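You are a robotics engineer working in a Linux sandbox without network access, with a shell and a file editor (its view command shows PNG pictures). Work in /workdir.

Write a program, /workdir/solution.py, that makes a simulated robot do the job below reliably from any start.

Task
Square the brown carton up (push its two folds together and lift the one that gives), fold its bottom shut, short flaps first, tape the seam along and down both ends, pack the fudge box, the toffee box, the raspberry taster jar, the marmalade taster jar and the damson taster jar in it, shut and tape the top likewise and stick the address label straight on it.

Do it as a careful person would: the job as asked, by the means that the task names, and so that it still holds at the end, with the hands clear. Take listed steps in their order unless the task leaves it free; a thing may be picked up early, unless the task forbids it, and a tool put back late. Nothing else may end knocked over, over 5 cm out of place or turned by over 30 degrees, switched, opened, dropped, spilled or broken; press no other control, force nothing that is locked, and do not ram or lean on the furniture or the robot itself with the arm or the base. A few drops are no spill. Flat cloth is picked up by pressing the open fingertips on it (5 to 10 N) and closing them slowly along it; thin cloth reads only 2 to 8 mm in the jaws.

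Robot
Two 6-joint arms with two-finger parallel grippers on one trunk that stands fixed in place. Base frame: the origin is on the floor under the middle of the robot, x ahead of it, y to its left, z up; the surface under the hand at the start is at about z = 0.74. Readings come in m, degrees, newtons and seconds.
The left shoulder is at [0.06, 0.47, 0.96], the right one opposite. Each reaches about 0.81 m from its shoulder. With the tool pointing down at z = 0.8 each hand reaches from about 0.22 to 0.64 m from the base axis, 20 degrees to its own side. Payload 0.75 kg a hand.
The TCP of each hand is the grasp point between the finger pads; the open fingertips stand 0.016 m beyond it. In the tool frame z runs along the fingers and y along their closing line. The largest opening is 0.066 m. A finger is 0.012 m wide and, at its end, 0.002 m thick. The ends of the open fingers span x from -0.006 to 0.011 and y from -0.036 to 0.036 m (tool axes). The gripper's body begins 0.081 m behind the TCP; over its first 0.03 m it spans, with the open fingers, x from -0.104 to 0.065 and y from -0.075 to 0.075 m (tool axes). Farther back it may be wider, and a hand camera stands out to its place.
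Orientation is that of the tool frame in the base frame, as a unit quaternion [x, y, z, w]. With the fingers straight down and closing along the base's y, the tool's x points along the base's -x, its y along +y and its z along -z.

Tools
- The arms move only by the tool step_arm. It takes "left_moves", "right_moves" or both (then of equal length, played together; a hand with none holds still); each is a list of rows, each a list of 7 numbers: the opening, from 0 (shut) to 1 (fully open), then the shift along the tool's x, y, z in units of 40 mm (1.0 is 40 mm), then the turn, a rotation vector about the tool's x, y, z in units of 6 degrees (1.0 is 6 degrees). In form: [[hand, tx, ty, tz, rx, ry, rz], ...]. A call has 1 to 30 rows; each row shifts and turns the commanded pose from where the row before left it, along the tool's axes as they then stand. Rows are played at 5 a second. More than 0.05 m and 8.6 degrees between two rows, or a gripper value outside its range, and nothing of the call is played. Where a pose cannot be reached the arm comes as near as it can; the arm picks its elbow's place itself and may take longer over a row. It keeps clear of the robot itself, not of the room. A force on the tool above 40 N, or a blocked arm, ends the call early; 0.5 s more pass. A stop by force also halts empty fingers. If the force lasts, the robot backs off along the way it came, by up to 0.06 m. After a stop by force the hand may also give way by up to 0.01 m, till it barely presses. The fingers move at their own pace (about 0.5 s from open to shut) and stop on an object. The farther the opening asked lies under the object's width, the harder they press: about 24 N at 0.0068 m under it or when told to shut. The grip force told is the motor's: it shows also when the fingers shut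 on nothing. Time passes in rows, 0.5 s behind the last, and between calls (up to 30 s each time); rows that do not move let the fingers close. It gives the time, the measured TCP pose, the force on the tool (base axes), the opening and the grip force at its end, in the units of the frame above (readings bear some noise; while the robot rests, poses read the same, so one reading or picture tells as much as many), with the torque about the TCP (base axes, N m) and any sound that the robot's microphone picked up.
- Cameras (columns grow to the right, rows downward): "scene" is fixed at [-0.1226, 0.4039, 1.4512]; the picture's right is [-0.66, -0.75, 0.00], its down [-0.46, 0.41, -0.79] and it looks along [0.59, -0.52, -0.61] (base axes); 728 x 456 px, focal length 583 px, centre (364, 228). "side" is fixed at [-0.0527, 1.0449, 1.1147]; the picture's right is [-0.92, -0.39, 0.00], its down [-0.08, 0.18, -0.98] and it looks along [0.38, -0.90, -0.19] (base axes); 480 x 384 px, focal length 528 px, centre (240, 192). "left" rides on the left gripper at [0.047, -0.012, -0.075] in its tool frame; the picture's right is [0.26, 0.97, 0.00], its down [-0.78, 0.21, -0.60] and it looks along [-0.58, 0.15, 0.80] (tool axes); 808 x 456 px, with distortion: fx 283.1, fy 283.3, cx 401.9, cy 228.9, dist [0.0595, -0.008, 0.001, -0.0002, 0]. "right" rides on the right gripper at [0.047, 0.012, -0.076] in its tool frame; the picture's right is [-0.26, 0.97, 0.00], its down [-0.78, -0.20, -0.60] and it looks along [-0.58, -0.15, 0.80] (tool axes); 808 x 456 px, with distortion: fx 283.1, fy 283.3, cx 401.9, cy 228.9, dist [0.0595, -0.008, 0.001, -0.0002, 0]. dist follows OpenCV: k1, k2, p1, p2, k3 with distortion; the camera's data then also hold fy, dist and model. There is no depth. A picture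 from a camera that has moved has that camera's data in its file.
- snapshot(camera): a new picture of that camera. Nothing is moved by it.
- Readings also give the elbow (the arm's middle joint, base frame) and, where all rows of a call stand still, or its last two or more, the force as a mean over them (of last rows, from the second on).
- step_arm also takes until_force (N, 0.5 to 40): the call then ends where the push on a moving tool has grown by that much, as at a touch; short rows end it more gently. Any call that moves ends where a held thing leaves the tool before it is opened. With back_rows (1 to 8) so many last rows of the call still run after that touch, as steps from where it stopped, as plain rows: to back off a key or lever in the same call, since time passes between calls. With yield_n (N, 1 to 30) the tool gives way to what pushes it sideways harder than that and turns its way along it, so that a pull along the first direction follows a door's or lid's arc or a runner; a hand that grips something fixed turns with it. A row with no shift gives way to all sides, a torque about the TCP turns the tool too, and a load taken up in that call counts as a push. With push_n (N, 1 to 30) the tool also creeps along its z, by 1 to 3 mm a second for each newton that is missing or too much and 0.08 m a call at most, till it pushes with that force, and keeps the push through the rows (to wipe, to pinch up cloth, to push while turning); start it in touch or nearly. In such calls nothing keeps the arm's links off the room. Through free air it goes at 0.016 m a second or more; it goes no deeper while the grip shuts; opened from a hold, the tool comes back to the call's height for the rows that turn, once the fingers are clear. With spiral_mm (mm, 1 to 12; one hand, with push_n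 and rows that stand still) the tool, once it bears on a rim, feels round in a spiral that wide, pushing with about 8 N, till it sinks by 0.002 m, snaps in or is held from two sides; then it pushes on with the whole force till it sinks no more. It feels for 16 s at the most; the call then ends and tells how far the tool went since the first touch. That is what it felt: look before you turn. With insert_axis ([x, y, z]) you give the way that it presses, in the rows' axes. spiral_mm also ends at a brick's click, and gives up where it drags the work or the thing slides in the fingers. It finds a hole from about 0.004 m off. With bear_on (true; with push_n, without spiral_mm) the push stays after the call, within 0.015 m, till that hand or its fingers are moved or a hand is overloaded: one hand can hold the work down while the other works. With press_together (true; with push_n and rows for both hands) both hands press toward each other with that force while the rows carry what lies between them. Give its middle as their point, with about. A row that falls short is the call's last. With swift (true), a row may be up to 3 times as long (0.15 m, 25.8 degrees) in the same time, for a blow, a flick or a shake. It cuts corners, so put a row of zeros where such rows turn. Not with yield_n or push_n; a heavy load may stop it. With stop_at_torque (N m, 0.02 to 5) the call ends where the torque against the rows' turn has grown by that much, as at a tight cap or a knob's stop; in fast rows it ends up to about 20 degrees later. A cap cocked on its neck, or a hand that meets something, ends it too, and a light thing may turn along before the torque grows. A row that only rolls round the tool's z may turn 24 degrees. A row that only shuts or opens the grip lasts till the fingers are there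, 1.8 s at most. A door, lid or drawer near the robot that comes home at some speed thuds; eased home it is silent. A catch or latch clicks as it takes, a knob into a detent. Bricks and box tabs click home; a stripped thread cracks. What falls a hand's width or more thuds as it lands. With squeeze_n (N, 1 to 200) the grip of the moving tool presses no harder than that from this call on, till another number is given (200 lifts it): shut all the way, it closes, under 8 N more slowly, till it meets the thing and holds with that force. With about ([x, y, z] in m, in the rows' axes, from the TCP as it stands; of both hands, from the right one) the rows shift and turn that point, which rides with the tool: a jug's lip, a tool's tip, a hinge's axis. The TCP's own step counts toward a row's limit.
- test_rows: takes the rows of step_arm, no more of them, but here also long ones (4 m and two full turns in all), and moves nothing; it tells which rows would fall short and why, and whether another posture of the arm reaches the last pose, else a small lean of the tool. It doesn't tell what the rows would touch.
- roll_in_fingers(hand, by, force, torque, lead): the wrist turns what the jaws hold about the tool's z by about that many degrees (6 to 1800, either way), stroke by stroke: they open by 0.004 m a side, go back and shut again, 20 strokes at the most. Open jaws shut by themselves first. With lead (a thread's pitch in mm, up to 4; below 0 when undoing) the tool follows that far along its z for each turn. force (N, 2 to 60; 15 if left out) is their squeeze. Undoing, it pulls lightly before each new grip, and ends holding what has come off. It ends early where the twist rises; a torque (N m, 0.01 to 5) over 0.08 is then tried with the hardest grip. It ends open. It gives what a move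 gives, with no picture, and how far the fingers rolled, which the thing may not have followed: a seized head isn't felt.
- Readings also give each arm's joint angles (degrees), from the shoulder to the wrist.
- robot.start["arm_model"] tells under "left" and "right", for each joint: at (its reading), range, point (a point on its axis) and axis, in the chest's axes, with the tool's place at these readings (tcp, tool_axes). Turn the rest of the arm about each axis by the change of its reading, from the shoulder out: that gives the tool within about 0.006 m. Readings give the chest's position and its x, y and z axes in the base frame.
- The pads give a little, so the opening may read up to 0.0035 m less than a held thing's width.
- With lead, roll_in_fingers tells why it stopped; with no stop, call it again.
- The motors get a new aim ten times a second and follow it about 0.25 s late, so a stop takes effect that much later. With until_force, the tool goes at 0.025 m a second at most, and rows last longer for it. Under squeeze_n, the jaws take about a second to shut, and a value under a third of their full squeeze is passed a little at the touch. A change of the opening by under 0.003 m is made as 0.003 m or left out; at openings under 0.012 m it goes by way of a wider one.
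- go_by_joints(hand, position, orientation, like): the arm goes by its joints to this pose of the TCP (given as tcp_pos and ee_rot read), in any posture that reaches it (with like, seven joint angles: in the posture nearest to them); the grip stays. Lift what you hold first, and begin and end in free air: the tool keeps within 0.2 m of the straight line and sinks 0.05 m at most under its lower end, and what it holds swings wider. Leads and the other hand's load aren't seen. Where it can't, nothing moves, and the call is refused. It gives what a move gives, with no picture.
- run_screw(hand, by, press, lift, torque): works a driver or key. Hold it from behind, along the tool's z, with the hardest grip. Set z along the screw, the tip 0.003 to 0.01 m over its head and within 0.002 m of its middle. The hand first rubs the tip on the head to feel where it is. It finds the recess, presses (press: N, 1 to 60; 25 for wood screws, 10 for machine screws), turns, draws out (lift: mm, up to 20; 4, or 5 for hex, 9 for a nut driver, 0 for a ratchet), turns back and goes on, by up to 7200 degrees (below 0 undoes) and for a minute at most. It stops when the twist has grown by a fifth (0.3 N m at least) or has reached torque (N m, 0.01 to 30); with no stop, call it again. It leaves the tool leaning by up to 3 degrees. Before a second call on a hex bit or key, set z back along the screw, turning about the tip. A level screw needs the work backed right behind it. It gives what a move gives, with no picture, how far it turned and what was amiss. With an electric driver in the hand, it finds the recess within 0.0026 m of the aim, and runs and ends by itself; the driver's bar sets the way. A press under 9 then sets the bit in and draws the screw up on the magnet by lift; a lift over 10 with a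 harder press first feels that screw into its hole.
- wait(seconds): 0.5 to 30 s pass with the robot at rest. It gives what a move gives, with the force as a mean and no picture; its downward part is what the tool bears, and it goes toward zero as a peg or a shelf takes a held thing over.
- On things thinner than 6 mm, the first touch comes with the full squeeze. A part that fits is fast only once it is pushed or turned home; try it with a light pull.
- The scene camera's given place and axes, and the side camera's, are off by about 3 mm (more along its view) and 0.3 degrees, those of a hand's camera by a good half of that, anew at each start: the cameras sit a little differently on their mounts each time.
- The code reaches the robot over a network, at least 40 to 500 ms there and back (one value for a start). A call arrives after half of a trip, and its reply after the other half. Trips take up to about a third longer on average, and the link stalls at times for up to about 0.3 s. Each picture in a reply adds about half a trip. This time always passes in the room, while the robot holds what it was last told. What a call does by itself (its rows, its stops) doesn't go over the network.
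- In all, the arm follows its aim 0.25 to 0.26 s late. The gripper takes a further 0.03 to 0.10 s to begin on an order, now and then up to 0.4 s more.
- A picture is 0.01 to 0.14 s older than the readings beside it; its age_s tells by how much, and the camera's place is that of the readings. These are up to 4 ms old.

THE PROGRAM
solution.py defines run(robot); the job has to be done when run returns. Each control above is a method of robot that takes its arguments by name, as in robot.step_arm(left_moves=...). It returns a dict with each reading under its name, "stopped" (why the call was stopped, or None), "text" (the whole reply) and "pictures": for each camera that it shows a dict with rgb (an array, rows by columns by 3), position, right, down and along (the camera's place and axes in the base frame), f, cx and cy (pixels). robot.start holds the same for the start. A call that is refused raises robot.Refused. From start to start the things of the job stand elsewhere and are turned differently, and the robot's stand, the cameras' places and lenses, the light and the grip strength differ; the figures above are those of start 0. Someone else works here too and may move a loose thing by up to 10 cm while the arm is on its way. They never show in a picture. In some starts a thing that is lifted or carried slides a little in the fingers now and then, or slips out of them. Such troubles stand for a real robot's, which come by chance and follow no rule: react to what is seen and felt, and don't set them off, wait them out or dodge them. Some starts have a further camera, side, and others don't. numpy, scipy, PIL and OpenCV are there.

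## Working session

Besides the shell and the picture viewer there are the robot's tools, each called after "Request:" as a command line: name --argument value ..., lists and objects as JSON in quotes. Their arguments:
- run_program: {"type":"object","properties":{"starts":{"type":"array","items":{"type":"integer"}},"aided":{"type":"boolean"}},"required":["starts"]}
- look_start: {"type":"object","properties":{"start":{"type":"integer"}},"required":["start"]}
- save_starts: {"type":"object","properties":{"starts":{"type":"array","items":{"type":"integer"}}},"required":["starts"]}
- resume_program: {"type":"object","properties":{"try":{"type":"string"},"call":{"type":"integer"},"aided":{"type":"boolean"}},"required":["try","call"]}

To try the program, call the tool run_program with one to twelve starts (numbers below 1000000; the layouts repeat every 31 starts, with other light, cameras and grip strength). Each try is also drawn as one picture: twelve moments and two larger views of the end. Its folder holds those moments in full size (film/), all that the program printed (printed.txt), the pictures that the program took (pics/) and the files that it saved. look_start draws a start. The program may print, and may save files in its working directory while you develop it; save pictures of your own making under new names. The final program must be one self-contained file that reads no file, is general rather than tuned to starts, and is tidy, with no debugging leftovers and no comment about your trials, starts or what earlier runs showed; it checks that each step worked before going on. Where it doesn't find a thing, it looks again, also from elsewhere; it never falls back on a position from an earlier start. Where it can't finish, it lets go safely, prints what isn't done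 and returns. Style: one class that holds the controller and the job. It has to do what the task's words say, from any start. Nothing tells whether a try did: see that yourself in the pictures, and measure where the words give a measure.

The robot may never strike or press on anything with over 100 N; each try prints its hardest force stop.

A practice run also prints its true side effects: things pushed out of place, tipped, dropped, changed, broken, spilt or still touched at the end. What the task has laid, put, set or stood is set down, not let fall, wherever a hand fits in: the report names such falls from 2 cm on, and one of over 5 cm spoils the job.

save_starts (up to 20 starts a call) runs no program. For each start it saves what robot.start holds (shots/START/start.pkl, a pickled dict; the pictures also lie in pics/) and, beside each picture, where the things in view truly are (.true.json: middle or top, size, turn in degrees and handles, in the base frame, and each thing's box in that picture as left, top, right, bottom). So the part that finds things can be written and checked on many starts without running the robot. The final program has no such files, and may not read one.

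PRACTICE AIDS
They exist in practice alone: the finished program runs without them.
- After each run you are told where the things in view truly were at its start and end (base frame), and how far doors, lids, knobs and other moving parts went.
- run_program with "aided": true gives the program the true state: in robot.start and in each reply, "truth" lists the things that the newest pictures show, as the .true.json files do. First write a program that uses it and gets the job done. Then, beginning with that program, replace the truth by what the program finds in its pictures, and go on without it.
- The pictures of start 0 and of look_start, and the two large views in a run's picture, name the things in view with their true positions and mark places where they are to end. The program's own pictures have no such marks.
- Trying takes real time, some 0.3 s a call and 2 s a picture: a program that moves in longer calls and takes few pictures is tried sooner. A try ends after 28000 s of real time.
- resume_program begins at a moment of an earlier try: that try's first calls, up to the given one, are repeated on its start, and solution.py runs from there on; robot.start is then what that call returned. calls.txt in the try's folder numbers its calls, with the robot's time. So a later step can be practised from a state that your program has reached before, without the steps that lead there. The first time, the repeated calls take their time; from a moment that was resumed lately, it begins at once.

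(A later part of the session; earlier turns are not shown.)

Request:
run_program --starts '[8,1,3,5,9,15,20,24,25]' --aided true

```text
start 8: the program ran to its end; ended at 1545 s after 994 calls; force stops 0; side effects: none; picture: runs/075_start8/film.png
truly, at the start (base frame, m): brown carton middle [0.491, -0.102, 0.742], turned -88.0 degrees; fudge box middle [0.676, -0.127, 0.754], turned -109.0 degrees; brown carton inside top [0.446, -0.104, 0.818], turned -88.0 degrees; toffee box middle [0.67, -0.25, 0.757], turned 108.0 degrees; raspberry taster jar middle [0.348, 0.058, 0.761], turned -88.0 degrees; marmalade taster jar middle [0.504, 0.062, 0.761], turned -6.0 degrees; damson taster jar middle [0.478, 0.146, 0.761], turned -21.0 degrees; address label middle [0.647, 0.103, 0.815], turned -129.0 degrees; brown carton back bottom flap middle [0.408, -0.255, 0.751], turned to 0.0 degrees (shut 90.0, open 0.0); brown carton back wall middle [0.497, -0.252, 0.751], turned to 178.0 degrees (shut 90.0, open 0.0); brown carton front bottom flap middle [0.402, -0.106, 0.742], turned to 0.0 degrees (shut 90.0, open 0.0); brown carton left bottom flap middle [0.405, -0.075, 0.748], turned to 0.0 degrees (shut 90.0, open 0.0); brown carton left wall middle [0.49, -0.072, 0.748], turned to 2.0 degrees (shut 90.0, open 0.0); brown carton back top flap middle [0.586, -0.248, 0.751], turned to 0.0 degrees (shut 90.0, open 0.0); red tape gun middle [0.496, -0.433, 0.769], turned 1.0 degrees; brown carton front top flap middle [0.58, -0.098, 0.742], turned to 0.0 degrees (shut 90.0, open 0.0)
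truly, at the end (base frame, m): brown carton middle [0.413, -0.029, 0.792], turned -42.0 degrees; fudge box middle [0.421, -0.122, 0.761], turned -134.0 degrees; brown carton inside top [0.362, -0.086, 0.748], turned -42.0 degrees; toffee box middle [0.321, -0.029, 0.764], turned 48.0 degrees; raspberry taster jar middle [0.342, -0.131, 0.766], turned 25.0 degrees; marmalade taster jar middle [0.355, -0.081, 0.766], turned -5.0 degrees; damson taster jar middle [0.406, -0.064, 0.767], turned -79.0 degrees; address label middle [0.389, -0.06, 0.845], turned -131.0 degrees; brown carton right top flap middle [0.414, -0.135, 0.839], turned to 90.0 degrees (shut 90.0, open 0.0); brown carton back top flap middle [0.34, -0.119, 0.843], turned to 89.9 degrees (shut 90.0, open 0.0); red tape gun middle [0.501, -0.437, 0.769], turned -4.0 degrees; brown carton right wall middle [0.443, -0.16, 0.792], turned to 87.5 degrees (shut 90.0, open 0.0); brown carton back wall middle [0.315, -0.147, 0.792], turned to 92.5 degrees (shut 90.0, open 0.0); brown carton front top flap middle [0.387, -0.058, 0.843], turned to 90.3 degrees (shut 90.0, open 0.0); teal t-shirt middle [0.659, 0.361, 0.775], its own corners (two of the hem, then the upper outer ends) [[0.683, 0.301, 0.741], [0.636, 0.352, 0.741], [0.67, 0.467, 0.741], [0.698, 0.386, 0.741]], the middle of its top edge [0.68, 0.377, 0.817], 17% lying open; brown carton left top flap middle [0.314, -0.041, 0.839], turned to 90.0 degrees (shut 90.0, open 0.0)
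truly, parts that move: brown carton back bottom flap turns from 90 (shut) to 0 (open) degrees: 0 at the start, -1.2 to 90.3 on the way, 90 at the end; brown carton back wall turns from 90 (shut) to 0 (open) degrees: 178 at the start, 45 to 178 on the way, 92.5 at the end; brown carton front bottom flap turns from 90 (shut) to 0 (open) degrees: 0 at the start, -1 to 90.3 on the way, 90 at the end; brown carton left bottom flap turns from 90 (shut) to 0 (open) degrees: 0 at the start, 0 to 135 on the way, 89.7 at the end; brown carton left wall turns from 90 (shut) to 0 (open) degrees: 2 at the start, 2 to 135 on the way, 87.5 at the end; brown carton back top flap turns from 90 (shut) to 0 (open) degrees: 0 at the start, -93.6 to 90.3 on the way, 89.9 at the end; brown carton front top flap turns from 90 (shut) to 0 (open) degrees: 0 at the start, -90.4 to 90.4 on the way, 90.3 at the end; brown carton left top flap turns from 90 (shut) to 0 (open) degrees: 0 at the start, 0 to 131 on the way, 90 at the end
done 11

start 1: the program ran to its end; ended at 1819 s after 1072 calls; force stops 1, the hardest at 40 N; side effects: none; picture: runs/075_start1/film.png
truly, at the start (base frame, m): brown carton middle [0.392, 0.001, 0.742], turned -85.0 degrees; fudge box middle [0.621, -0.068, 0.754], turned -76.0 degrees; brown carton inside top [0.348, -0.003, 0.818], turned -85.0 degrees; toffee box middle [0.614, -0.18, 0.757], turned 165.0 degrees; raspberry taster jar middle [0.275, 0.281, 0.761], turned -108.0 degrees; marmalade taster jar middle [0.364, 0.214, 0.761], turned -133.0 degrees; damson taster jar middle [0.441, 0.191, 0.761], turned -112.0 degrees; address label middle [0.64, 0.159, 0.815], turned -77.0 degrees; brown carton back bottom flap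 middle [0.318, -0.156, 0.751], turned to 0.0 degrees (shut 90.0, open 0.0); brown carton back wall middle [0.406, -0.148, 0.751], turned to 178.0 degrees (shut 90.0, open 0.0); brown carton right bottom flap middle [0.324, -0.186, 0.744], turned to -0.0 degrees (shut 90.0, open 0.0); brown carton right wall middle [0.409, -0.178, 0.744], turned to 2.0 degrees (shut 90.0, open 0.0); brown carton front bottom flap middle [0.304, -0.007, 0.742], turned to 0.0 degrees (shut 90.0, open 0.0); brown carton left bottom flap middle [0.305, 0.023, 0.748], turned to 0.0 degrees (shut 90.0, open 0.0); brown carton left wall middle [0.389, 0.031, 0.748], turned to 2.0 degrees (shut 90.0, open 0.0); brown carton back top flap middle [0.495, -0.14, 0.751], turned to 0.0 degrees (shut 90.0, open 0.0)
truly, at the end (base frame, m): brown carton middle [0.398, -0.028, 0.792], turned -40.0 degrees; fudge box middle [0.412, -0.122, 0.761], turned -127.0 degrees; brown carton inside top [0.349, -0.087, 0.748], turned -40.0 degrees; toffee box middle [0.31, -0.032, 0.764], turned 51.0 degrees; raspberry taster jar middle [0.343, -0.085, 0.766], turned 6.0 degrees; marmalade taster jar middle [0.335, -0.131, 0.766], turned -22.0 degrees; damson taster jar middle [0.391, -0.061, 0.766], turned -30.0 degrees; address label middle [0.378, -0.059, 0.845], turned -129.0 degrees; red tape gun middle [0.424, -0.377, 0.769], turned 2.0 degrees; brown carton right top flap middle [0.404, -0.134, 0.839], turned to 90.0 degrees (shut 90.0, open 0.0); brown carton back top flap middle [0.329, -0.121, 0.843], turned to 90.0 degrees (shut 90.0, open 0.0); brown carton back wall middle [0.305, -0.15, 0.792], turned to 92.4 degrees (shut 90.0, open 0.0); brown carton right wall middle [0.434, -0.157, 0.792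], turned to 87.6 degrees (shut 90.0, open 0.0); teal t-shirt middle [0.609, 0.411, 0.775], its own corners (two of the hem, then the upper outer ends) [[0.634, 0.351, 0.741], [0.586, 0.401, 0.741], [0.62, 0.517, 0.741], [0.648, 0.435, 0.741]], the middle of its top edge [0.631, 0.427, 0.817], 17% lying open; brown carton front top flap middle [0.374, -0.058, 0.843], turned to 90.3 degrees (shut 90.0, open 0.0); brown carton left top flap middle [0.3, -0.044, 0.839], turned to 89.9 degrees (shut 90.0, open 0.0)
truly, parts that move: brown carton back bottom flap turns from 90 (shut) to 0 (open) degrees: 0 at the start, -1.5 to 90.3 on the way, 90 at the end; brown carton back wall turns from 90 (shut) to 0 (open) degrees: 178 at the start, 45 to 178 on the way, 92.4 at the end; brown carton right bottom flap turns from 90 (shut) to 0 (open) degrees: -0 at the start, -0 to 130.6 on the way, 89.7 at the end; brown carton right wall turns from 90 (shut) to 0 (open) degrees: 2 at the start, 2 to 135 on the way, 87.6 at the end; brown carton front bottom flap turns from 90 (shut) to 0 (open) degrees: 0 at the start, -1.5 to 90.4 on the way, 90 at the end; brown carton left bottom flap turns from 90 (shut) to 0 (open) degrees: 0 at the start, 0 to 138.5 on the way, 89.7 at the end; brown carton left wall turns from 90 (shut) to 0 (open) degrees: 2 at the start, 2 to 135 on the way, 87.6 at the end; brown carton back top flap turns from 90 (shut) to 0 (open) degrees: 0 at the start, -92 to 90.3 on the way, 90 at the end
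Mishap: stopped in row 4 (right hand): the force on the tool passed its limit at 40 N (the readings are from after the stop); the commanded pose is now the measured one.
done 11

start 3: the program ran to its end; ended at 504 s after 379 calls; force stops 0; side effects: none; picture: runs/075_start3/film.png
truly, at the start (base frame, m): brown carton middle [0.444, -0.082, 0.742], turned -86.0 degrees; fudge box middle [0.63, -0.085, 0.754], turned -74.0 degrees; brown carton inside top [0.4, -0.085, 0.818], turned -86.0 degrees; toffee box middle [0.635, -0.205, 0.757], turned -113.0 degrees; raspberry taster jar middle [0.511, 0.125, 0.761], turned 68.0 degrees; marmalade taster jar middle [0.377, 0.178, 0.761], turned -49.0 degrees; damson taster jar middle [0.341, 0.073, 0.761], turned -173.0 degrees; address label middle [0.633, 0.092, 0.815], turned -124.0 degrees; brown carton back bottom flap middle [0.367, -0.238, 0.751], turned to 0.0 degrees (shut 90.0, open 0.0); brown carton front bottom flap middle [0.356, -0.089, 0.742], turned to 0.0 degrees (shut 90.0, open 0.0); brown carton left bottom flap middle [0.358, -0.058, 0.748], turned to 0.0 degrees (shut 90.0, open 0.0); brown carton back wall middle [0.456, -0.231, 0.751], turned to 178.0 degrees (shut 90.0, open 0.0); brown carton left wall middle [0.442, -0.052, 0.748], turned to 2.0 degrees (shut 90.0, open 0.0); brown carton back top flap middle [0.544, -0.225, 0.751], turned to 0.0 degrees (shut 90.0, open 0.0); red tape gun middle [0.437, -0.407, 0.769], turned 9.0 degrees; brown carton left top flap middle [0.527, -0.046, 0.748], turned to 0.0 degrees (shut 90.0, open 0.0)
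truly, at the end (base frame, m): brown carton middle [0.407, -0.012, 0.742], turned -94.0 degrees; fudge box middle [0.65, -0.343, 0.754], turned 179.0 degrees; brown carton inside top [0.363, -0.009, 0.818], turned -94.0 degrees; toffee box middle [0.59, -0.245, 0.757], turned 180.0 degrees; raspberry taster jar middle [0.555, 0.176, 0.761], turned 68.0 degrees; marmalade taster jar middle [0.376, 0.396, 0.761], turned -50.0 degrees; damson taster jar middle [0.296, 0.398, 0.761], turned -173.0 degrees; address label middle [0.633, 0.092, 0.815], turned -124.0 degrees; brown carton back bottom flap middle [0.318, -0.014, 0.895], turned to 0.0 degrees (shut 90.0, open 0.0); brown carton back wall middle [0.407, -0.02, 0.895], turned to 93.0 degrees (shut 90.0, open 0.0); brown carton back top flap middle [0.495, -0.026, 0.895], turned to 0.1 degrees (shut 90.0, open 0.0); brown carton right top flap middle [0.484, -0.128, 0.818], turned to -0.5 degrees (shut 90.0, open 0.0); brown carton right wall middle [0.4, -0.122, 0.819], turned to 87.0 degrees (shut 90.0, open 0.0); brown carton left bottom flap middle [0.329, 0.096, 0.819], turned to 0.6 degrees (shut 90.0, open 0.0); brown carton left wall middle [0.414, 0.091, 0.819], turned to 87.0 degrees (shut 90.0, open 0.0); brown carton right bottom flap middle [0.315, -0.117, 0.818], turned to -0.0 degrees (shut 90.0, open 0.0)
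truly, parts that move: brown carton back bottom flap turns from 90 (shut) to 0 (open) degrees: 0 at the start, 0 to 0 on the way, 0 at the end; brown carton front bottom flap turns from 90 (shut) to 0 (open) degrees: 0 at the start, 0 to 0 on the way, 0 at the end; brown carton left bottom flap turns from 90 (shut) to 0 (open) degrees: 0 at the start, 0 to 0.6 on the way, 0.6 at the end; brown carton back wall turns from 90 (shut) to 0 (open) degrees: 178 at the start, 45 to 178 on the way, 93 at the end; brown carton left wall turns from 90 (shut) to 0 (open) degrees: 2 at the start, 2 to 135 on the way, 87 at the end; brown carton back top flap turns from 90 (shut) to 0 (open) degrees: 0 at the start, 0 to 0.1 on the way, 0.1 at the end; brown carton left top flap turns from 90 (shut) to 0 (open) degrees: 0 at the start, 0 to 1.4 on the way, 1.4 at the end; brown carton front top flap turns from 90 (shut) to 0 (open) degrees: 0 at the start, 0 to 0.1 on the way, 0 at the end
Mishap: the left hand cannot reach [0.618 0.115 0.952].
Mishap: the carton is nowhere to be seen.
failed 4 stood Mishap('the left hand cannot reach [ 0.726 -0.075  0.978]')

start 5: the program ran to its end; ended at 1445 s after 958 calls; force stops 0; side effects: none; picture: runs/075_start5/film.png
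truly, at the start (base frame, m): brown carton middle [0.388, -0.093, 0.742], turned -79.0 degrees; fudge box middle [0.577, -0.141, 0.754], turned -12.0 degrees; brown carton inside top [0.344, -0.101, 0.818], turned -79.0 degrees; toffee box middle [0.585, -0.265, 0.757], turned -76.0 degrees; raspberry taster jar middle [0.281, 0.162, 0.761], turned 150.0 degrees; marmalade taster jar middle [0.395, 0.099, 0.761], turned -9.0 degrees; damson taster jar middle [0.434, 0.18, 0.761], turned -100.0 degrees; address label middle [0.609, 0.058, 0.815], turned -87.0 degrees; brown carton back wall middle [0.416, -0.24, 0.751], turned to 178.0 degrees (shut 90.0, open 0.0); brown carton back bottom flap middle [0.328, -0.257, 0.751], turned to 0.0 degrees (shut 90.0, open 0.0); brown carton front bottom flap middle [0.301, -0.109, 0.742], turned to 0.0 degrees (shut 90.0, open 0.0); brown carton left wall middle [0.382, -0.063, 0.748], turned to 2.0 degrees (shut 90.0, open 0.0); brown carton left bottom flap middle [0.299, -0.079, 0.748], turned to 0.0 degrees (shut 90.0, open 0.0); brown carton back top flap middle [0.503, -0.224, 0.751], turned to 0.0 degrees (shut 90.0, open 0.0); brown carton front top flap middle [0.475, -0.076, 0.742], turned to 0.0 degrees (shut 90.0, open 0.0); brown carton left top flap middle [0.466, -0.048, 0.748], turned to 0.0 degrees (shut 90.0, open 0.0)
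truly, at the end (base frame, m): brown carton middle [0.409, -0.037, 0.792], turned -41.0 degrees; fudge box middle [0.421, -0.13, 0.761], turned 45.0 degrees; brown carton inside top [0.359, -0.095, 0.748], turned -41.0 degrees; toffee box middle [0.315, -0.039, 0.764], turned -133.0 degrees; raspberry taster jar middle [0.345, -0.138, 0.766], turned -112.0 degrees; marmalade taster jar middle [0.401, -0.07, 0.766], turned -110.0 degrees; damson taster jar middle [0.355, -0.086, 0.766], turned -20.0 degrees; address label middle [0.387, -0.071, 0.845], turned -131.0 degrees; red tape gun middle [0.447, -0.476, 0.769], turned 15.0 degrees; brown carton right top flap middle [0.412, -0.143, 0.839], turned to 90.0 degrees (shut 90.0, open 0.0); brown carton back top flap middle [0.338, -0.128, 0.843], turned to 90.1 degrees (shut 90.0, open 0.0); teal t-shirt middle [0.559, 0.311, 0.775], its own corners (two of the hem, then the upper outer ends) [[0.584, 0.251, 0.741], [0.536, 0.301, 0.741], [0.57, 0.417, 0.741], [0.598, 0.335, 0.741]], the middle of its top edge [0.581, 0.327, 0.817], 17% lying open; brown carton back wall middle [0.313, -0.157, 0.792], turned to 92.4 degrees (shut 90.0, open 0.0); brown carton right wall middle [0.442, -0.167, 0.792], turned to 87.6 degrees (shut 90.0, open 0.0); brown carton front top flap middle [0.384, -0.065, 0.843], turned to 90.3 degrees (shut 90.0, open 0.0); brown carton left top flap middle [0.31, -0.051, 0.839], turned to 90.0 degrees (shut 90.0, open 0.0)
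truly, parts that move: brown carton back wall turns from 90 (shut) to 0 (open) degrees: 178 at the start, 45 to 178 on the way, 92.4 at the end; brown carton back bottom flap turns from 90 (shut) to 0 (open) degrees: 0 at the start, -0.4 to 90.3 on the way, 90 at the end; brown carton front bottom flap turns from 90 (shut) to 0 (open) degrees: 0 at the start, -0.2 to 90.3 on the way, 90 at the end; brown carton left wall turns from 90 (shut) to 0 (open) degrees: 2 at the start, 2 to 135 on the way, 87.6 at the end; brown carton left bottom flap turns from 90 (shut) to 0 (open) degrees: 0 at the start, 0 to 139.1 on the way, 89.7 at the end; brown carton back top flap turns from 90 (shut) to 0 (open) degrees: 0 at the start, -91.8 to 90.3 on the way, 90.1 at the end; brown carton front top flap turns from 90 (shut) to 0 (open) degrees: 0 at the start, -89 to 90.3 on the way, 90.3 at the end; brown carton left top flap turns from 90 (shut) to 0 (open) degrees: 0 at the start, 0 to 133.4 on the way, 90 at the end
Mishap: the carton did not open.
done 11

start 9: the program ran to its end; ended at 1494 s after 1002 calls; force stops 1, the hardest at 61 N; side effects: none; picture: runs/075_start9/film.png
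truly, at the start (base frame, m): brown carton middle [0.336, 0.001, 0.742], turned -100.0 degrees; fudge box middle [0.574, 0.005, 0.754], turned 21.0 degrees; brown carton inside top [0.292, 0.009, 0.818], turned -100.0 degrees; toffee box middle [0.569, -0.178, 0.757], turned 58.0 degrees; raspberry taster jar middle [0.288, 0.166, 0.761], turned -2.0 degrees; marmalade taster jar middle [0.376, 0.279, 0.761], turned -17.0 degrees; damson taster jar middle [0.489, 0.15, 0.761], turned 34.0 degrees; address label middle [0.605, 0.135, 0.815], turned -82.0 degrees; brown carton back bottom flap middle [0.223, -0.131, 0.751], turned to 0.0 degrees (shut 90.0, open 0.0); brown carton back wall middle [0.31, -0.147, 0.751], turned to 178.0 degrees (shut 90.0, open 0.0); brown carton right bottom flap middle [0.221, -0.162, 0.744], turned to -0.0 degrees (shut 90.0, open 0.0); brown carton right wall middle [0.305, -0.177, 0.744], turned to 2.0 degrees (shut 90.0, open 0.0); brown carton front bottom flap middle [0.249, 0.016, 0.742], turned to 0.0 degrees (shut 90.0, open 0.0); brown carton left bottom flap middle [0.258, 0.045, 0.748], turned to 0.0 degrees (shut 90.0, open 0.0); brown carton left wall middle [0.342, 0.031, 0.748], turned to 2.0 degrees (shut 90.0, open 0.0); teal t-shirt middle [0.559, 0.411, 0.775], its own corners (two of the hem, then the upper outer ends) [[0.584, 0.351, 0.741], [0.536, 0.401, 0.741], [0.57, 0.517, 0.741], [0.598, 0.435, 0.741]], the middle of its top edge [0.581, 0.427, 0.817], 17% lying open
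truly, at the end (base frame, m): brown carton middle [0.405, -0.031, 0.792], turned -41.0 degrees; fudge box middle [0.421, -0.128, 0.761], turned 45.0 degrees; brown carton inside top [0.355, -0.089, 0.748], turned -41.0 degrees; toffee box middle [0.317, -0.035, 0.764], turned 51.0 degrees; raspberry taster jar middle [0.349, -0.086, 0.766], turned 92.0 degrees; marmalade taster jar middle [0.34, -0.135, 0.766], turned 95.0 degrees; damson taster jar middle [0.397, -0.065, 0.766], turned 99.0 degrees; address label middle [0.383, -0.062, 0.845], turned -131.0 degrees; red tape gun middle [0.412, -0.356, 0.769], turned 6.0 degrees; brown carton right top flap middle [0.408, -0.137, 0.839], turned to 90.0 degrees (shut 90.0, open 0.0); brown carton back top flap middle [0.334, -0.122, 0.843], turned to 90.1 degrees (shut 90.0, open 0.0); teal t-shirt middle [0.559, 0.411, 0.775], its own corners (two of the hem, then the upper outer ends) [[0.584, 0.351, 0.741], [0.536, 0.401, 0.741], [0.57, 0.517, 0.741], [0.598, 0.435, 0.741]], the middle of its top edge [0.581, 0.427, 0.817], 17% lying open; brown carton back wall middle [0.309, -0.151, 0.792], turned to 92.4 degrees (shut 90.0, open 0.0); brown carton right wall middle [0.438, -0.161, 0.792], turned to 87.6 degrees (shut 90.0, open 0.0); brown carton front top flap middle [0.38, -0.06, 0.843], turned to 90.3 degrees (shut 90.0, open 0.0); brown carton left top flap middle [0.306, -0.045, 0.839], turned to 90.0 degrees (shut 90.0, open 0.0)
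truly, parts that move: brown carton back bottom flap turns from 90 (shut) to 0 (open) degrees: 0 at the start, -0.5 to 90.3 on the way, 90 at the end; brown carton back wall turns from 90 (shut) to 0 (open) degrees: 178 at the start, 45 to 178 on the way, 92.4 at the end; brown carton right bottom flap turns from 90 (shut) to 0 (open) degrees: -0 at the start, -0 to 138.4 on the way, 89.7 at the end; brown carton right wall turns from 90 (shut) to 0 (open) degrees: 2 at the start, 2 to 135 on the way, 87.6 at the end; brown carton front bottom flap turns from 90 (shut) to 0 (open) degrees: 0 at the start, -0.6 to 90.3 on the way, 90 at the end; brown carton left bottom flap turns from 90 (shut) to 0 (open) degrees: 0 at the start, 0 to 136.8 on the way, 89.7 at the end; brown carton left wall turns from 90 (shut) to 0 (open) degrees: 2 at the start, 2 to 135 on the way, 87.6 at the end; brown carton back top flap turns from 90 (shut) to 0 (open) degrees: 0 at the start, -96.8 to 90.3 on the way, 90.1 at the end
Mishap: stopped in row 5 (right hand): the force on the tool passed its limit at 61 N (the readings are from after the stop); the commanded pose is now the measured one.
Mishap: the tape gun has slipped in the fingers.
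done 11

start 15: the program ran to its end; ended at 1358 s after 940 calls; force stops 0; side effects: none; picture: runs/075_start15/film.png
truly, at the start (base frame, m): brown carton middle [0.432, -0.073, 0.742], turned -84.0 degrees; fudge box middle [0.538, 0.124, 0.754], turned -76.0 degrees; brown carton inside top [0.388, -0.078, 0.818], turned -84.0 degrees; toffee box middle [0.627, -0.275, 0.757], turned 49.0 degrees; raspberry taster jar middle [0.381, 0.077, 0.761], turned -105.0 degrees; marmalade taster jar middle [0.457, 0.1, 0.761], turned -93.0 degrees; damson taster jar middle [0.37, 0.194, 0.761], turned 147.0 degrees; address label middle [0.641, 0.116, 0.815], turned -98.0 degrees; brown carton back bottom flap middle [0.361, -0.232, 0.751], turned to 0.0 degrees (shut 90.0, open 0.0); brown carton back wall middle [0.449, -0.222, 0.751], turned to 178.0 degrees (shut 90.0, open 0.0); brown carton right bottom flap middle [0.368, -0.262, 0.744], turned to -0.0 degrees (shut 90.0, open 0.0); brown carton front bottom flap middle [0.344, -0.083, 0.742], turned to 0.0 degrees (shut 90.0, open 0.0); brown carton left bottom flap middle [0.344, -0.053, 0.748], turned to 0.0 degrees (shut 90.0, open 0.0); brown carton left wall middle [0.429, -0.043, 0.748], turned to 2.0 degrees (shut 90.0, open 0.0); brown carton back top flap middle [0.537, -0.212, 0.751], turned to 0.0 degrees (shut 90.0, open 0.0); brown carton front top flap middle [0.52, -0.063, 0.742], turned to 0.0 degrees (shut 90.0, open 0.0)
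truly, at the end (base frame, m): brown carton middle [0.41, -0.036, 0.792], turned -43.0 degrees; fudge box middle [0.419, -0.13, 0.761], turned 49.0 degrees; brown carton inside top [0.358, -0.093, 0.748], turned -43.0 degrees; toffee box middle [0.317, -0.038, 0.764], turned 51.0 degrees; raspberry taster jar middle [0.337, -0.14, 0.766], turned 3.0 degrees; marmalade taster jar middle [0.401, -0.069, 0.766], turned -15.0 degrees; damson taster jar middle [0.351, -0.091, 0.764], turned -142.0 degrees; address label middle [0.385, -0.068, 0.845], turned -132.0 degrees; red tape gun middle [0.452, -0.441, 0.769], turned 13.0 degrees; brown carton right top flap middle [0.409, -0.143, 0.839], turned to 90.0 degrees (shut 90.0, open 0.0); brown carton back top flap middle [0.336, -0.125, 0.843], turned to 90.2 degrees (shut 90.0, open 0.0); brown carton right wall middle [0.438, -0.168, 0.792], turned to 87.5 degrees (shut 90.0, open 0.0); brown carton back wall middle [0.31, -0.153, 0.792], turned to 92.5 degrees (shut 90.0, open 0.0); teal t-shirt middle [0.609, 0.356, 0.774], its own corners (two of the hem, then the upper outer ends) [[0.635, 0.301, 0.741], [0.586, 0.351, 0.741], [0.62, 0.467, 0.741], [0.648, 0.385, 0.741]], the middle of its top edge [0.632, 0.373, 0.815], 18% lying open; brown carton front top flap middle [0.384, -0.064, 0.843], turned to 90.3 degrees (shut 90.0, open 0.0); brown carton left top flap middle [0.311, -0.047, 0.839], turned to 90.0 degrees (shut 90.0, open 0.0)
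truly, parts that move: brown carton back bottom flap turns from 90 (shut) to 0 (open) degrees: 0 at the start, -1.2 to 90.3 on the way, 90 at the end; brown carton back wall turns from 90 (shut) to 0 (open) degrees: 178 at the start, 45 to 178 on the way, 92.5 at the end; brown carton right bottom flap turns from 90 (shut) to 0 (open) degrees: -0 at the start, -0 to 133.7 on the way, 89.7 at the end; brown carton front bottom flap turns from 90 (shut) to 0 (open) degrees: 0 at the start, -1.5 to 90.4 on the way, 90 at the end; brown carton left bottom flap turns from 90 (shut) to 0 (open) degrees: 0 at the start, 0 to 138.7 on the way, 89.7 at the end; brown carton left wall turns from 90 (shut) to 0 (open) degrees: 2 at the start, 2 to 135 on the way, 87.5 at the end; brown carton back top flap turns from 90 (shut) to 0 (open) degrees: 0 at the start, -89.7 to 90.3 on the way, 90.2 at the end; brown carton front top flap turns from 90 (shut) to 0 (open) degrees: 0 at the start, -93.1 to 90.3 on the way, 90.3 at the end
done 11

start 20: the program ran to its end; ended at 1751 s after 932 calls; force stops 0; side effects: none; picture: runs/075_start20/film.png
truly, at the start (base frame, m): brown carton middle [0.47, 0.085, 0.742], turned -90.0 degrees; fudge box middle [0.64, 0.092, 0.754], turned -79.0 degrees; brown carton inside top [0.425, 0.085, 0.818], turned -90.0 degrees; toffee box middle [0.645, -0.145, 0.757], turned 40.0 degrees; raspberry taster jar middle [0.322, 0.265, 0.761], turned -81.0 degrees; marmalade taster jar middle [0.455, 0.303, 0.761], turned 38.0 degrees; damson taster jar middle [0.586, 0.25, 0.761], turned -91.0 degrees; address label middle [0.68, 0.22, 0.815], turned -90.0 degrees; brown carton back bottom flap middle [0.381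, -0.065, 0.751], turned to 0.0 degrees (shut 90.0, open 0.0); brown carton front bottom flap middle [0.381, 0.085, 0.742], turned to 0.0 degrees (shut 90.0, open 0.0); brown carton back wall middle [0.47, -0.065, 0.751], turned to 178.0 degrees (shut 90.0, open 0.0); brown carton left bottom flap middle [0.385, 0.115, 0.748], turned to 0.0 degrees (shut 90.0, open 0.0); brown carton left wall middle [0.47, 0.115, 0.748], turned to 2.0 degrees (shut 90.0, open 0.0); brown carton back top flap middle [0.559, -0.065, 0.751], turned to 0.0 degrees (shut 90.0, open 0.0); brown carton front top flap middle [0.559, 0.085, 0.742], turned to 0.0 degrees (shut 90.0, open 0.0); brown carton left top flap middle [0.555, 0.115, 0.748], turned to 0.0 degrees (shut 90.0, open 0.0)
truly, at the end (base frame, m): brown carton middle [0.416, -0.04, 0.792], turned -42.0 degrees; fudge box middle [0.427, -0.137, 0.761], turned 49.0 degrees; brown carton inside top [0.364, -0.097, 0.748], turned -42.0 degrees; toffee box middle [0.322, -0.044, 0.764], turned 48.0 degrees; raspberry taster jar middle [0.407, -0.072, 0.766], turned 27.0 degrees; marmalade taster jar middle [0.346, -0.14, 0.766], turned 148.0 degrees; damson taster jar middle [0.356, -0.093, 0.766], turned -30.0 degrees; address label middle [0.392, -0.072, 0.845], turned -133.0 degrees; brown carton right top flap middle [0.416, -0.146, 0.839], turned to 90.0 degrees (shut 90.0, open 0.0); brown carton back top flap middle [0.343, -0.13, 0.843], turned to 90.2 degrees (shut 90.0, open 0.0); red tape gun middle [0.484, -0.301, 0.769], turned 11.0 degrees; brown carton right wall middle [0.445, -0.171, 0.792], turned to 87.5 degrees (shut 90.0, open 0.0); brown carton back wall middle [0.317, -0.158, 0.792], turned to 92.5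 degrees (shut 90.0, open 0.0); brown carton front top flap middle [0.39, -0.069, 0.843], turned to 90.3 degrees (shut 90.0, open 0.0); brown carton left top flap middle [0.316, -0.052, 0.839], turned to 90.0 degrees (shut 90.0, open 0.0); teal t-shirt middle [0.659, 0.511, 0.775], its own corners (two of the hem, then the upper outer ends) [[0.684, 0.451, 0.741], [0.636, 0.501, 0.741], [0.67, 0.617, 0.741], [0.698, 0.535, 0.741]], the middle of its top edge [0.681, 0.527, 0.817], 17% lying open
truly, parts that move: brown carton back bottom flap turns from 90 (shut) to 0 (open) degrees: 0 at the start, -1.5 to 90.3 on the way, 90 at the end; brown carton front bottom flap turns from 90 (shut) to 0 (open) degrees: 0 at the start, -2.9 to 90.4 on the way, 90 at the end; brown carton back wall turns from 90 (shut) to 0 (open) degrees: 178 at the start, 45 to 178 on the way, 92.5 at the end; brown carton left bottom flap turns from 90 (shut) to 0 (open) degrees: 0 at the start, 0 to 135.3 on the way, 89.7 at the end; brown carton left wall turns from 90 (shut) to 0 (open) degrees: 2 at the start, 2 to 135 on the way, 87.5 at the end; brown carton back top flap turns from 90 (shut) to 0 (open) degrees: 0 at the start, -92 to 90.4 on the way, 90.2 at the end; brown carton front top flap turns from 90 (shut) to 0 (open) degrees: 0 at the start, -88.4 to 90.3 on the way, 90.3 at the end; brown carton left top flap turns from 90 (shut) to 0 (open) degrees: 0 at the start, 0 to 131.4 on the way, 90 at the end
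done 11

start 24: the program ran to its end; ended at 1553 s after 1063 calls; force stops 3, the hardest at 44 N; side effects: none; picture: runs/075_start24/film.png
truly, at the start (base frame, m): brown carton middle [0.429, -0.097, 0.742], turned -80.0 degrees; fudge box middle [0.605, 0.041, 0.754], turned 86.0 degrees; brown carton inside top [0.385, -0.104, 0.818], turned -80.0 degrees; toffee box middle [0.625, -0.209, 0.757], turned -74.0 degrees; raspberry taster jar middle [0.295, 0.045, 0.761], turned 66.0 degrees; marmalade taster jar middle [0.401, 0.105, 0.761], turned -61.0 degrees; damson taster jar middle [0.416, 0.194, 0.761], turned -57.0 degrees; address label middle [0.596, 0.174, 0.815], turned -88.0 degrees; brown carton left bottom flap middle [0.34, -0.082, 0.748], turned to 0.0 degrees (shut 90.0, open 0.0); brown carton front bottom flap middle [0.342, -0.112, 0.742], turned to 0.0 degrees (shut 90.0, open 0.0); brown carton back bottom flap middle [0.368, -0.26, 0.751], turned to 0.0 degrees (shut 90.0, open 0.0); brown carton left wall middle [0.424, -0.067, 0.748], turned to 2.0 degrees (shut 90.0, open 0.0); brown carton right bottom flap middle [0.377, -0.289, 0.744], turned to -0.0 degrees (shut 90.0, open 0.0); brown carton back wall middle [0.455, -0.244, 0.751], turned to 178.0 degrees (shut 90.0, open 0.0); brown carton right wall middle [0.46, -0.274, 0.744], turned to 2.0 degrees (shut 90.0, open 0.0); brown carton left top flap middle [0.507, -0.052, 0.748], turned to 0.0 degrees (shut 90.0, open 0.0)
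truly, at the end (base frame, m): brown carton middle [0.414, -0.035, 0.792], turned -41.0 degrees; fudge box middle [0.425, -0.127, 0.761], turned -131.0 degrees; brown carton inside top [0.363, -0.092, 0.748], turned -41.0 degrees; toffee box middle [0.322, -0.037, 0.764], turned -130.0 degrees; raspberry taster jar middle [0.345, -0.137, 0.766], turned 160.0 degrees; marmalade taster jar middle [0.356, -0.085, 0.766], turned 15.0 degrees; damson taster jar middle [0.405, -0.066, 0.766], turned 41.0 degrees; address label middle [0.389, -0.064, 0.845], turned -131.0 degrees; red tape gun middle [0.421, -0.448, 0.769], turned 9.0 degrees; brown carton right top flap middle [0.416, -0.141, 0.839], turned to 90.0 degrees (shut 90.0, open 0.0); brown carton back top flap middle [0.342, -0.126, 0.843], turned to 90.1 degrees (shut 90.0, open 0.0); brown carton back wall middle [0.317, -0.155, 0.792], turned to 92.6 degrees (shut 90.0, open 0.0); brown carton right wall middle [0.446, -0.165, 0.792], turned to 87.4 degrees (shut 90.0, open 0.0); teal t-shirt middle [0.613, 0.364, 0.774], its own corners (two of the hem, then the upper outer ends) [[0.637, 0.304, 0.741], [0.587, 0.352, 0.742], [0.619, 0.471, 0.742], [0.648, 0.388, 0.741]], the middle of its top edge [0.638, 0.382, 0.814], 17% lying open; brown carton front top flap middle [0.388, -0.064, 0.843], turned to 90.3 degrees (shut 90.0, open 0.0); brown carton left top flap middle [0.315, -0.048, 0.839], turned to 90.0 degrees (shut 90.0, open 0.0)
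truly, parts that move: brown carton left bottom flap turns from 90 (shut) to 0 (open) degrees: 0 at the start, 0 to 137.7 on the way, 89.7 at the end; brown carton front bottom flap turns from 90 (shut) to 0 (open) degrees: 0 at the start, -1.9 to 90.3 on the way, 90 at the end; brown carton back bottom flap turns from 90 (shut) to 0 (open) degrees: 0 at the start, -2.1 to 90.3 on the way, 90 at the end; brown carton left wall turns from 90 (shut) to 0 (open) degrees: 2 at the start, 2 to 135 on the way, 87.4 at the end; brown carton right bottom flap turns from 90 (shut) to 0 (open) degrees: -0 at the start, -0 to 137.7 on the way, 89.7 at the end; brown carton back wall turns from 90 (shut) to 0 (open) degrees: 178 at the start, 45 to 178 on the way, 92.6 at the end; brown carton right wall turns from 90 (shut) to 0 (open) degrees: 2 at the start, 2 to 135 on the way, 87.4 at the end; brown carton left top flap turns from 90 (shut) to 0 (open) degrees: 0 at the start, 0 to 132 on the way, 90 at the end
Mishap: stopped in row 3 (left hand): the force on the tool passed its limit at 44 N (the readings are from after the stop); the commanded pose is now the measured one.
Mishap: stopped in row 1 (left hand): the force on the tool passed its limit at 40 N (the readings are from after the stop); the commanded pose is now the measured one.
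Mishap: stopped in row 2 (left hand): the force on the tool passed its limit at 40 N (the readings are from after the stop); the commanded pose is now the measured one.
Mishap: stopped in row 4 (left hand): the held thing left the tool; the commanded pose is now the measured one.
Mishap: the tape gun has slipped in the fingers.
done 11

start 25: the program ran to its end; ended at 1756 s after 975 calls; force stops 1, the hardest at 60 N; side effects: none; picture: runs/075_start25/film.png
truly, at the start (base frame, m): brown carton middle [0.41, -0.109, 0.742], turned -100.0 degrees; fudge box middle [0.648, -0.124, 0.754], turned -81.0 degrees; brown carton inside top [0.366, -0.101, 0.818], turned -100.0 degrees; toffee box middle [0.675, -0.265, 0.757], turned -180.0 degrees; raspberry taster jar middle [0.417, 0.141, 0.761], turned -13.0 degrees; marmalade taster jar middle [0.324, 0.152, 0.761], turned 93.0 degrees; damson taster jar middle [0.489, 0.064, 0.761], turned 88.0 degrees; address label middle [0.615, 0.049, 0.815], turned -61.0 degrees; brown carton back wall middle [0.383, -0.257, 0.751], turned to 178.0 degrees (shut 90.0, open 0.0); brown carton back bottom flap middle [0.296, -0.241, 0.751], turned to 0.0 degrees (shut 90.0, open 0.0); brown carton right bottom flap middle [0.294, -0.271, 0.744], turned to -0.0 degrees (shut 90.0, open 0.0); brown carton back top flap middle [0.471, -0.272, 0.751], turned to 0.0 degrees (shut 90.0, open 0.0); brown carton front bottom flap middle [0.322, -0.093, 0.742], turned to 0.0 degrees (shut 90.0, open 0.0); brown carton left wall middle [0.415, -0.08, 0.748], turned to 2.0 degrees (shut 90.0, open 0.0); brown carton left bottom flap middle [0.332, -0.064, 0.748], turned to 0.0 degrees (shut 90.0,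 open 0.0); brown carton front top flap middle [0.497, -0.125, 0.742], turned to 0.0 degrees (shut 90.0, open 0.0)
truly, at the end (base frame, m): brown carton middle [0.4, 0.023, 0.792], turned -44.0 degrees; fudge box middle [0.403, -0.073, 0.761], turned -131.0 degrees; brown carton inside top [0.346, -0.032, 0.748], turned -44.0 degrees; toffee box middle [0.31, 0.03, 0.764], turned -136.0 degrees; raspberry taster jar middle [0.329, -0.074, 0.766], turned 119.0 degrees; marmalade taster jar middle [0.388, 0.002, 0.765], turned -157.0 degrees; damson taster jar middle [0.345, -0.025, 0.765], turned 122.0 degrees; address label middle [0.372, -0.007, 0.846], turned -135.0 degrees; brown carton left top flap middle [0.3, 0.015, 0.839], turned to 89.9 degrees (shut 90.0, open 0.0); brown carton back top flap middle [0.324, -0.064, 0.843], turned to 90.2 degrees (shut 90.0, open 0.0); brown carton front top flap middle [0.373, -0.004, 0.843], turned to 90.2 degrees (shut 90.0, open 0.0); brown carton right top flap middle [0.397, -0.083, 0.839], turned to 89.9 degrees (shut 90.0, open 0.0); brown carton back wall middle [0.297, -0.091, 0.792], turned to 92.5 degrees (shut 90.0, open 0.0); brown carton left wall middle [0.272, 0.04, 0.792], turned to 87.5 degrees (shut 90.0, open 0.0); brown carton right wall middle [0.425, -0.109, 0.792], turned to 87.5 degrees (shut 90.0, open 0.0); brown carton left bottom flap middle [0.3, 0.015, 0.746], turned to 89.9 degrees (shut 90.0, open 0.0)
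truly, parts that move: brown carton back wall turns from 90 (shut) to 0 (open) degrees: 178 at the start, 45 to 178 on the way, 92.5 at the end; brown carton back bottom flap turns from 90 (shut) to 0 (open) degrees: 0 at the start, -0.3 to 90.3 on the way, 90 at the end; brown carton right bottom flap turns from 90 (shut) to 0 (open) degrees: -0 at the start, -0 to 132.3 on the way, 89.9 at the end; brown carton back top flap turns from 90 (shut) to 0 (open) degrees: 0 at the start, -89.5 to 90.3 on the way, 90.2 at the end; brown carton front bottom flap turns from 90 (shut) to 0 (open) degrees: 0 at the start, -0.6 to 90.4 on the way, 90.2 at the end; brown carton left wall turns from 90 (shut) to 0 (open) degrees: 2 at the start, 2 to 135 on the way, 87.5 at the end; brown carton left bottom flap turns from 90 (shut) to 0 (open) degrees: 0 at the start, 0 to 135.8 on the way, 89.9 at the end; brown carton front top flap turns from 90 (shut) to 0 (open) degrees: 0 at the start, -87.9 to 90.3 on the way, 90.2 at the end
Mishap: stopped in row 4 (left hand): the force on the tool passed its limit at 60 N (the readings are from after the stop); the commanded pose is now the measured one.
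Mishap: the left hand cannot reach [ 0.654 -0.018  0.879].
failed 9 laid Mishap('the left hand cannot reach [ 0.831 -0.134  0.879]')
```

```bash
cd /workdir; tar czf bak/src_075.tgz src dev/*.py; python3 dev/dg.py 075 | sed 's/seat([^)]*) //g; s/ [0-9]*\/[39]\b/&/g' | cut -c1-1700
```

```text
075_start1 [0@0] DBG scene [-13. 0.] 0.1 [0.39 0. 0.87] [1@39] rasp:mv36,57 e0,2,0.0 c ras 4 [29,28] [31,42] c mar 4 [38,22] [39,42] c dam 4 [45,19] [55,26] c tof 4 [63,-18] [59,-22] d fud 1 [63,-7] [61,-8] c tof 3 [59,-22] [33,-6] c tof 4 [33,-6] [33,52] d fud 2 [61,-8] [57,-20] c fud 3 [57,-20] [35,-6] c fud 4 [35,-6] [35,62] [2@287] [3@316] tube 84 83.5 [-1,2] [4@330] shift 3/3 3/3 9/9 5/3 DBG tape 1.0 [5@539] [6@575] [7@597] goods fud[13,-65,-82]y-180t0 tof[18,72,-79]y-1t0 ras[-2,13,-77]y-47t5 mar[-43,-11,-77]y-75t6 dam[46,-12,-76]y-83t6 [8@759] shift 4/3 3/3 9/9 8/3 WARN recover stretch 1 (right hand): the force on the tool passed its limit at 40 N  DBG tape 1.0 DBG tape 1.0 [9@1025] swing 0 1 0.75 DBG label [4. 3.] 0.4 [10@1071] 1819s 

075_start15 [0@0] DBG scene [-1. -2.] 0.17 [0.36 0. 2.32] [1@39] c dam 4 [37,19] [37,40] c ras 4 [38,8] [45,40] c mar 4 [46,10] [55,24] d fud 3 [54,13] [53,14] c fud 4 [53,14] [51,50] [2@167] [3@197] tube 82 81.5 [0,1] [4@211] shift 3/3 3/3 9/9 4/3 DBG tape 1.0 [5@419] [6@455] [7@477] goods fud[14,-68,-82]y2t0 tof[15,69,-79]y4t0 ras[-47,-14,-77]y-44t6 mar[49,-14,-76]y-62t6 dam[-1,8,-78]y171t0 [8@652] cart:mv0,0 e-1,-2,2.4 shift 6/3 3/3 9/9 4/3 DBG tape 1.0 [9@890] swing 0 1 0.75 DBG label [ 2. -0.] 0.8 [10@939] 1358s 

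075_start20 [0@0] DBG scene [12. -5.] -0.65 [0.44 0. 0.96] [1@39] rasp:mv40,-34 e-1,0,0.0 c ras 4 [31,27] [31,48] c mar 4 [45,31] [45,48] WARN find carton flat moved[12,2] q[0.21 0.98 0.76] err[13,0] -0.4 d fud 4 [64,10] [55,16] c tof 3 [64,-14] [37,-6] c tof 4 [37,-6] [37,60] [2@171] [3@192] tube 84 85.5 [0,-2] [4@206] shift 3/3 3/3 10/9 5/3 DBG tape 1.0 [5@411] cart:mv-36,-2 e-2,-4,-1.5 [6@447] cart:mv0,-1 e1,-6,0.1 [7@469] goods fud[13,-70,-82]y-3t0 tof[13,71,-79]y-4t0 ras[47,-12,-76]y-24t6 mar[-44,-12,-77]y96t5 dam[-2,13,-76]y-82t6 [8@658] shift 4/3 3/3 9/9 3/3 DBG tape 1.0 [9@881] swing 0 1 0.75 DBG label [ 2. -1.] -0.4 [10@931] 1751s 

075_start24 [0@0] DBG scene [ 1. -4.] -0.1 [0.33 0. 0.99] [1@39] c dam 4 [41,19] [41,40] c ras 4 [29,5] [29,40] c mar 4 [40,10] [35,46] cart:mv5,-4 e4,1,-2.1 d tof 4 [62,-21] [57,-20] d fud 1 [60,4] [55,0] fudg:mv4,-107 e0,-1,-0.4 d fud 3 [55,0] [51,13] d fud 3 [51,13] [49,22] WARN recover set (left hand): the force on the tool passed its limit at 44 N  WARN recover set (left hand): the force on the tool passed its limit at 40 N  WARN recover set (left hand): the force on the tool passed its limit at 40 N  c fud 4 [49,22] [49,48] [2@246] [3@269] tube 84 82.5 [0,2] [4@283] shift 3/3 3/3 9/9 4/3 DBG tape 1.0 [5@494] [6@530] [7@552] WARN recover packed (left hand): the held thing left the tool dams:mv37,24 e2,-1,0.0 goods fud[14,-68,-82]y179t0 tof[14,69,-79]y-180t0 ras[-46,-13,-77]y110t5 mar[0,13,-76]y-36t6 dam[47,-13,-77]y-9t6 [8@751] shift cart:mv2,0 e6,-2,0.8 WARN recover gun taken the tape gun has slipped in the fingers 4/3 3/3 9/9 5/3 DBG tape 1.0 [9@1014] labe:mv8,58 e0,1,0.3 swing 20 1 0.67 DBG label [2. 2.] 0.0 [10@1062] 1553s 

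075_start25 [0@0] DBG scene [ 0. -3.] -0.56 [0.36 0. 2.1 ] [1@39] c mar 4 [33,15] [33,40] c ras 4 [42,14] [41,40] c dam 4 [49,7] [55,16] c tof 4 [68,-26] [59,-28] d fud 4 [65,-12] [57,-20] d tof 4 [59,-28] [59,-29] [2@185] [3@209] tube 86 85.7 [-1,3] [4@223] shift 4/3 3/3 9/9 3/3 DBG tape 1.0 [5@431] cart:mv-43,-2 e-2,-4,-0.7 [6@467] [7@488] rasp:mv13,-54 e0,0,0.0 goods fud[13,-68,-82]y-176t0 tof[16,70,-79]y-176t0 ras[-39,-14,-77]y62t6 mar[49,-15,-76]y172t6 dam[2,8,-78]y85t0 [8@670] shift 4/3 3/3 9/9 9/3 DBG tape 1.0 [9@902] swing -40 -1 0.49 WARN recover laid (left hand): the force on the tool passed its limit at 60 N  WARN find label moved[126,-48] q[0.19 0.67 1.43] err[369,10] 57.0 cart:mv-14,64 e-1,0,-0.1 swing 0 1 -0.95 WARN recover laid the left hand cannot reach [ 0.654 -0.018 0.879] WARN find label moved[180,-147] q[0.19 0.92 1.01] err[549,-137] 37.8 swing 0 1 -0.95 WARN failed 9 laid the left hand cannot reach [ 0.831 -0.134 0.879] @ [attempt, stick_label, travel, solve] 1750s 

075_start3 [0@0] DBG scene [2. 6.] -0.86 [0.44 0. 1.77] [1@39] c mar 4 [37,18] [37,40] c dam 4 [34,7] [29,40] c ras 4 [51,13] [55,18] c tof 4 [63,-20] [59,-24] d fud 1 [63,-8] [61,-8] d fud 2 [61,-8] [55,-16] c fud 4 [55,-16] [65,-34] [2@219] cart:mv4,-7 e6,-2,-0.6 WARN find carton flat moved[12,-7] q[0.19 0.97 0.75] err[13,0] -0.6 [3@302] tube 86 86.7 [-1,0] [4@316] WARN find carton standing moved[230,98] q[0.13 0. 0.53] err[239,105] 9.7 WARN recover stood the left hand cannot reach [0.618 0.115 0.952] WARN not found carton WARN recover stood the carton is nowhere to be seen WARN find carton standing moved[-147,-116] q[0.11 0. 0.43] err[91,-11] 3.5 DBG tape 0.0 WARN find carton standing moved[251,-73] q[0.13 0. 0.69] err[343,-84] 3.3 WARN failed 4 stood the left hand cannot reach [ 0.726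 -0.075 0.978] @ [raise_flaps, bend_flaps, travel, solve] 500s 

075_start5 [0@0] DBG scene [-3. 2.] -0.51 [0.42 0. 0.43] [1@39] rasp:mv-10,51 e-1,2,0.0 c ras 4 [29,16] [29,40] c dam 4 [44,18] [43,40] c mar 4 [40,10] [55,18] c fud 4 [59,-14] [63,-38] [2@162] WARN recover half the carton did not open cart:mv-10,-32 e-1,-1,-0.0 [3@221] tube 82 84.4 [-1,-3] [4@235] shift 3/3 3/3 9/9 4/3 DBG tape 1.0 [5@441] cart:mv-25,-3 e0,-4,0.0 [6@477] [7@498] goods fud[15,-68,-82]y-1t0 tof[15,71,-79]y-179t0 ras[-41,-17,-76]y-157t6 mar[47,-15,-76]y-155t6 dam[4,11,-76]y-65t6 [8@671] shift 6/3 3/3 9/9 5/3 DBG tape 1.0 [9@907] swing 0 1 0.75 DBG label [ 2. -3.] -0.4 [10@957] 1445s 

075_start8 [0@0] DBG scene [1. 1.] 0.46 [0.33 0. 2.33] [1@39] c ras 4 [35,6] [35,40] c dam 4 [48,14] [55,22] c mar 4 [50,6] [49,40] d fud 4 [67,-13] [59,-20] d tof 4 [67,-25] [61,-32] [2@169] [3@191] tube 84 83.8 [1,1] [4@205] shift cart:mv-2,-1 e1,-2,-2.4 shift 3/3 3/3 9/9 4/3 DBG tape 1.0 [5@441] cart:mv-27,-2 e2,-4,-1.6 [6@477] [7@500] goods fud[12,-66,-82]y176t0 tof[16,72,-79]y-2t0 ras[-47,-13,-77]y-25t5 mar[0,12,-76]y-55t6 dam[45,-17,-76]y-129t7 [8@675] shift 4/3 3/3 8/9 10/9 4/3 DBG tape 1.0 [9@941] swing 20 1 0.67 DBG label [ 3. -1.] 0.8 [10@993] 1545s 

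075_start9 [0@0] DBG scene [-12. -1.] -0.23 [0.39 0. 1.46] [1@39] c mar 4 [38,28] [39,50] c ras 4 [29,17] [31,50] c dam 4 [49,15] [55,24] d fud 2 [58,1] [57,-1] c fud 3 [57,-1] [37,-6] c fud 4 [37,-6] [37,60] [2@191] WARN recover touched (right hand): the force on the tool passed its limit at 61 N  cart:mv0,-12 e6,0,-0.2 [3@237] tube 82 80.7 [0,3] [4@252] shift 3/3 3/3 9/9 WARN recover stretch 2 the tape gun has slipped in the fingers 3/3 DBG tape 1.0 [5@465] [6@500] [7@522] goods fud[14,-73,-82]y-6t0 tof[18,67,-79]y0t0 ras[0,10,-77]y41t5 mar[-43,-16,-76]y44t6 dam[46,-14,-76]y48t6 [8@702] shift 4/3 6/3 9/9 7/3 DBG tape 1.0 [9@953] swing 0 1 0.75 DBG label [2. 1.] 0.0 [10@1001] 1494s 
```

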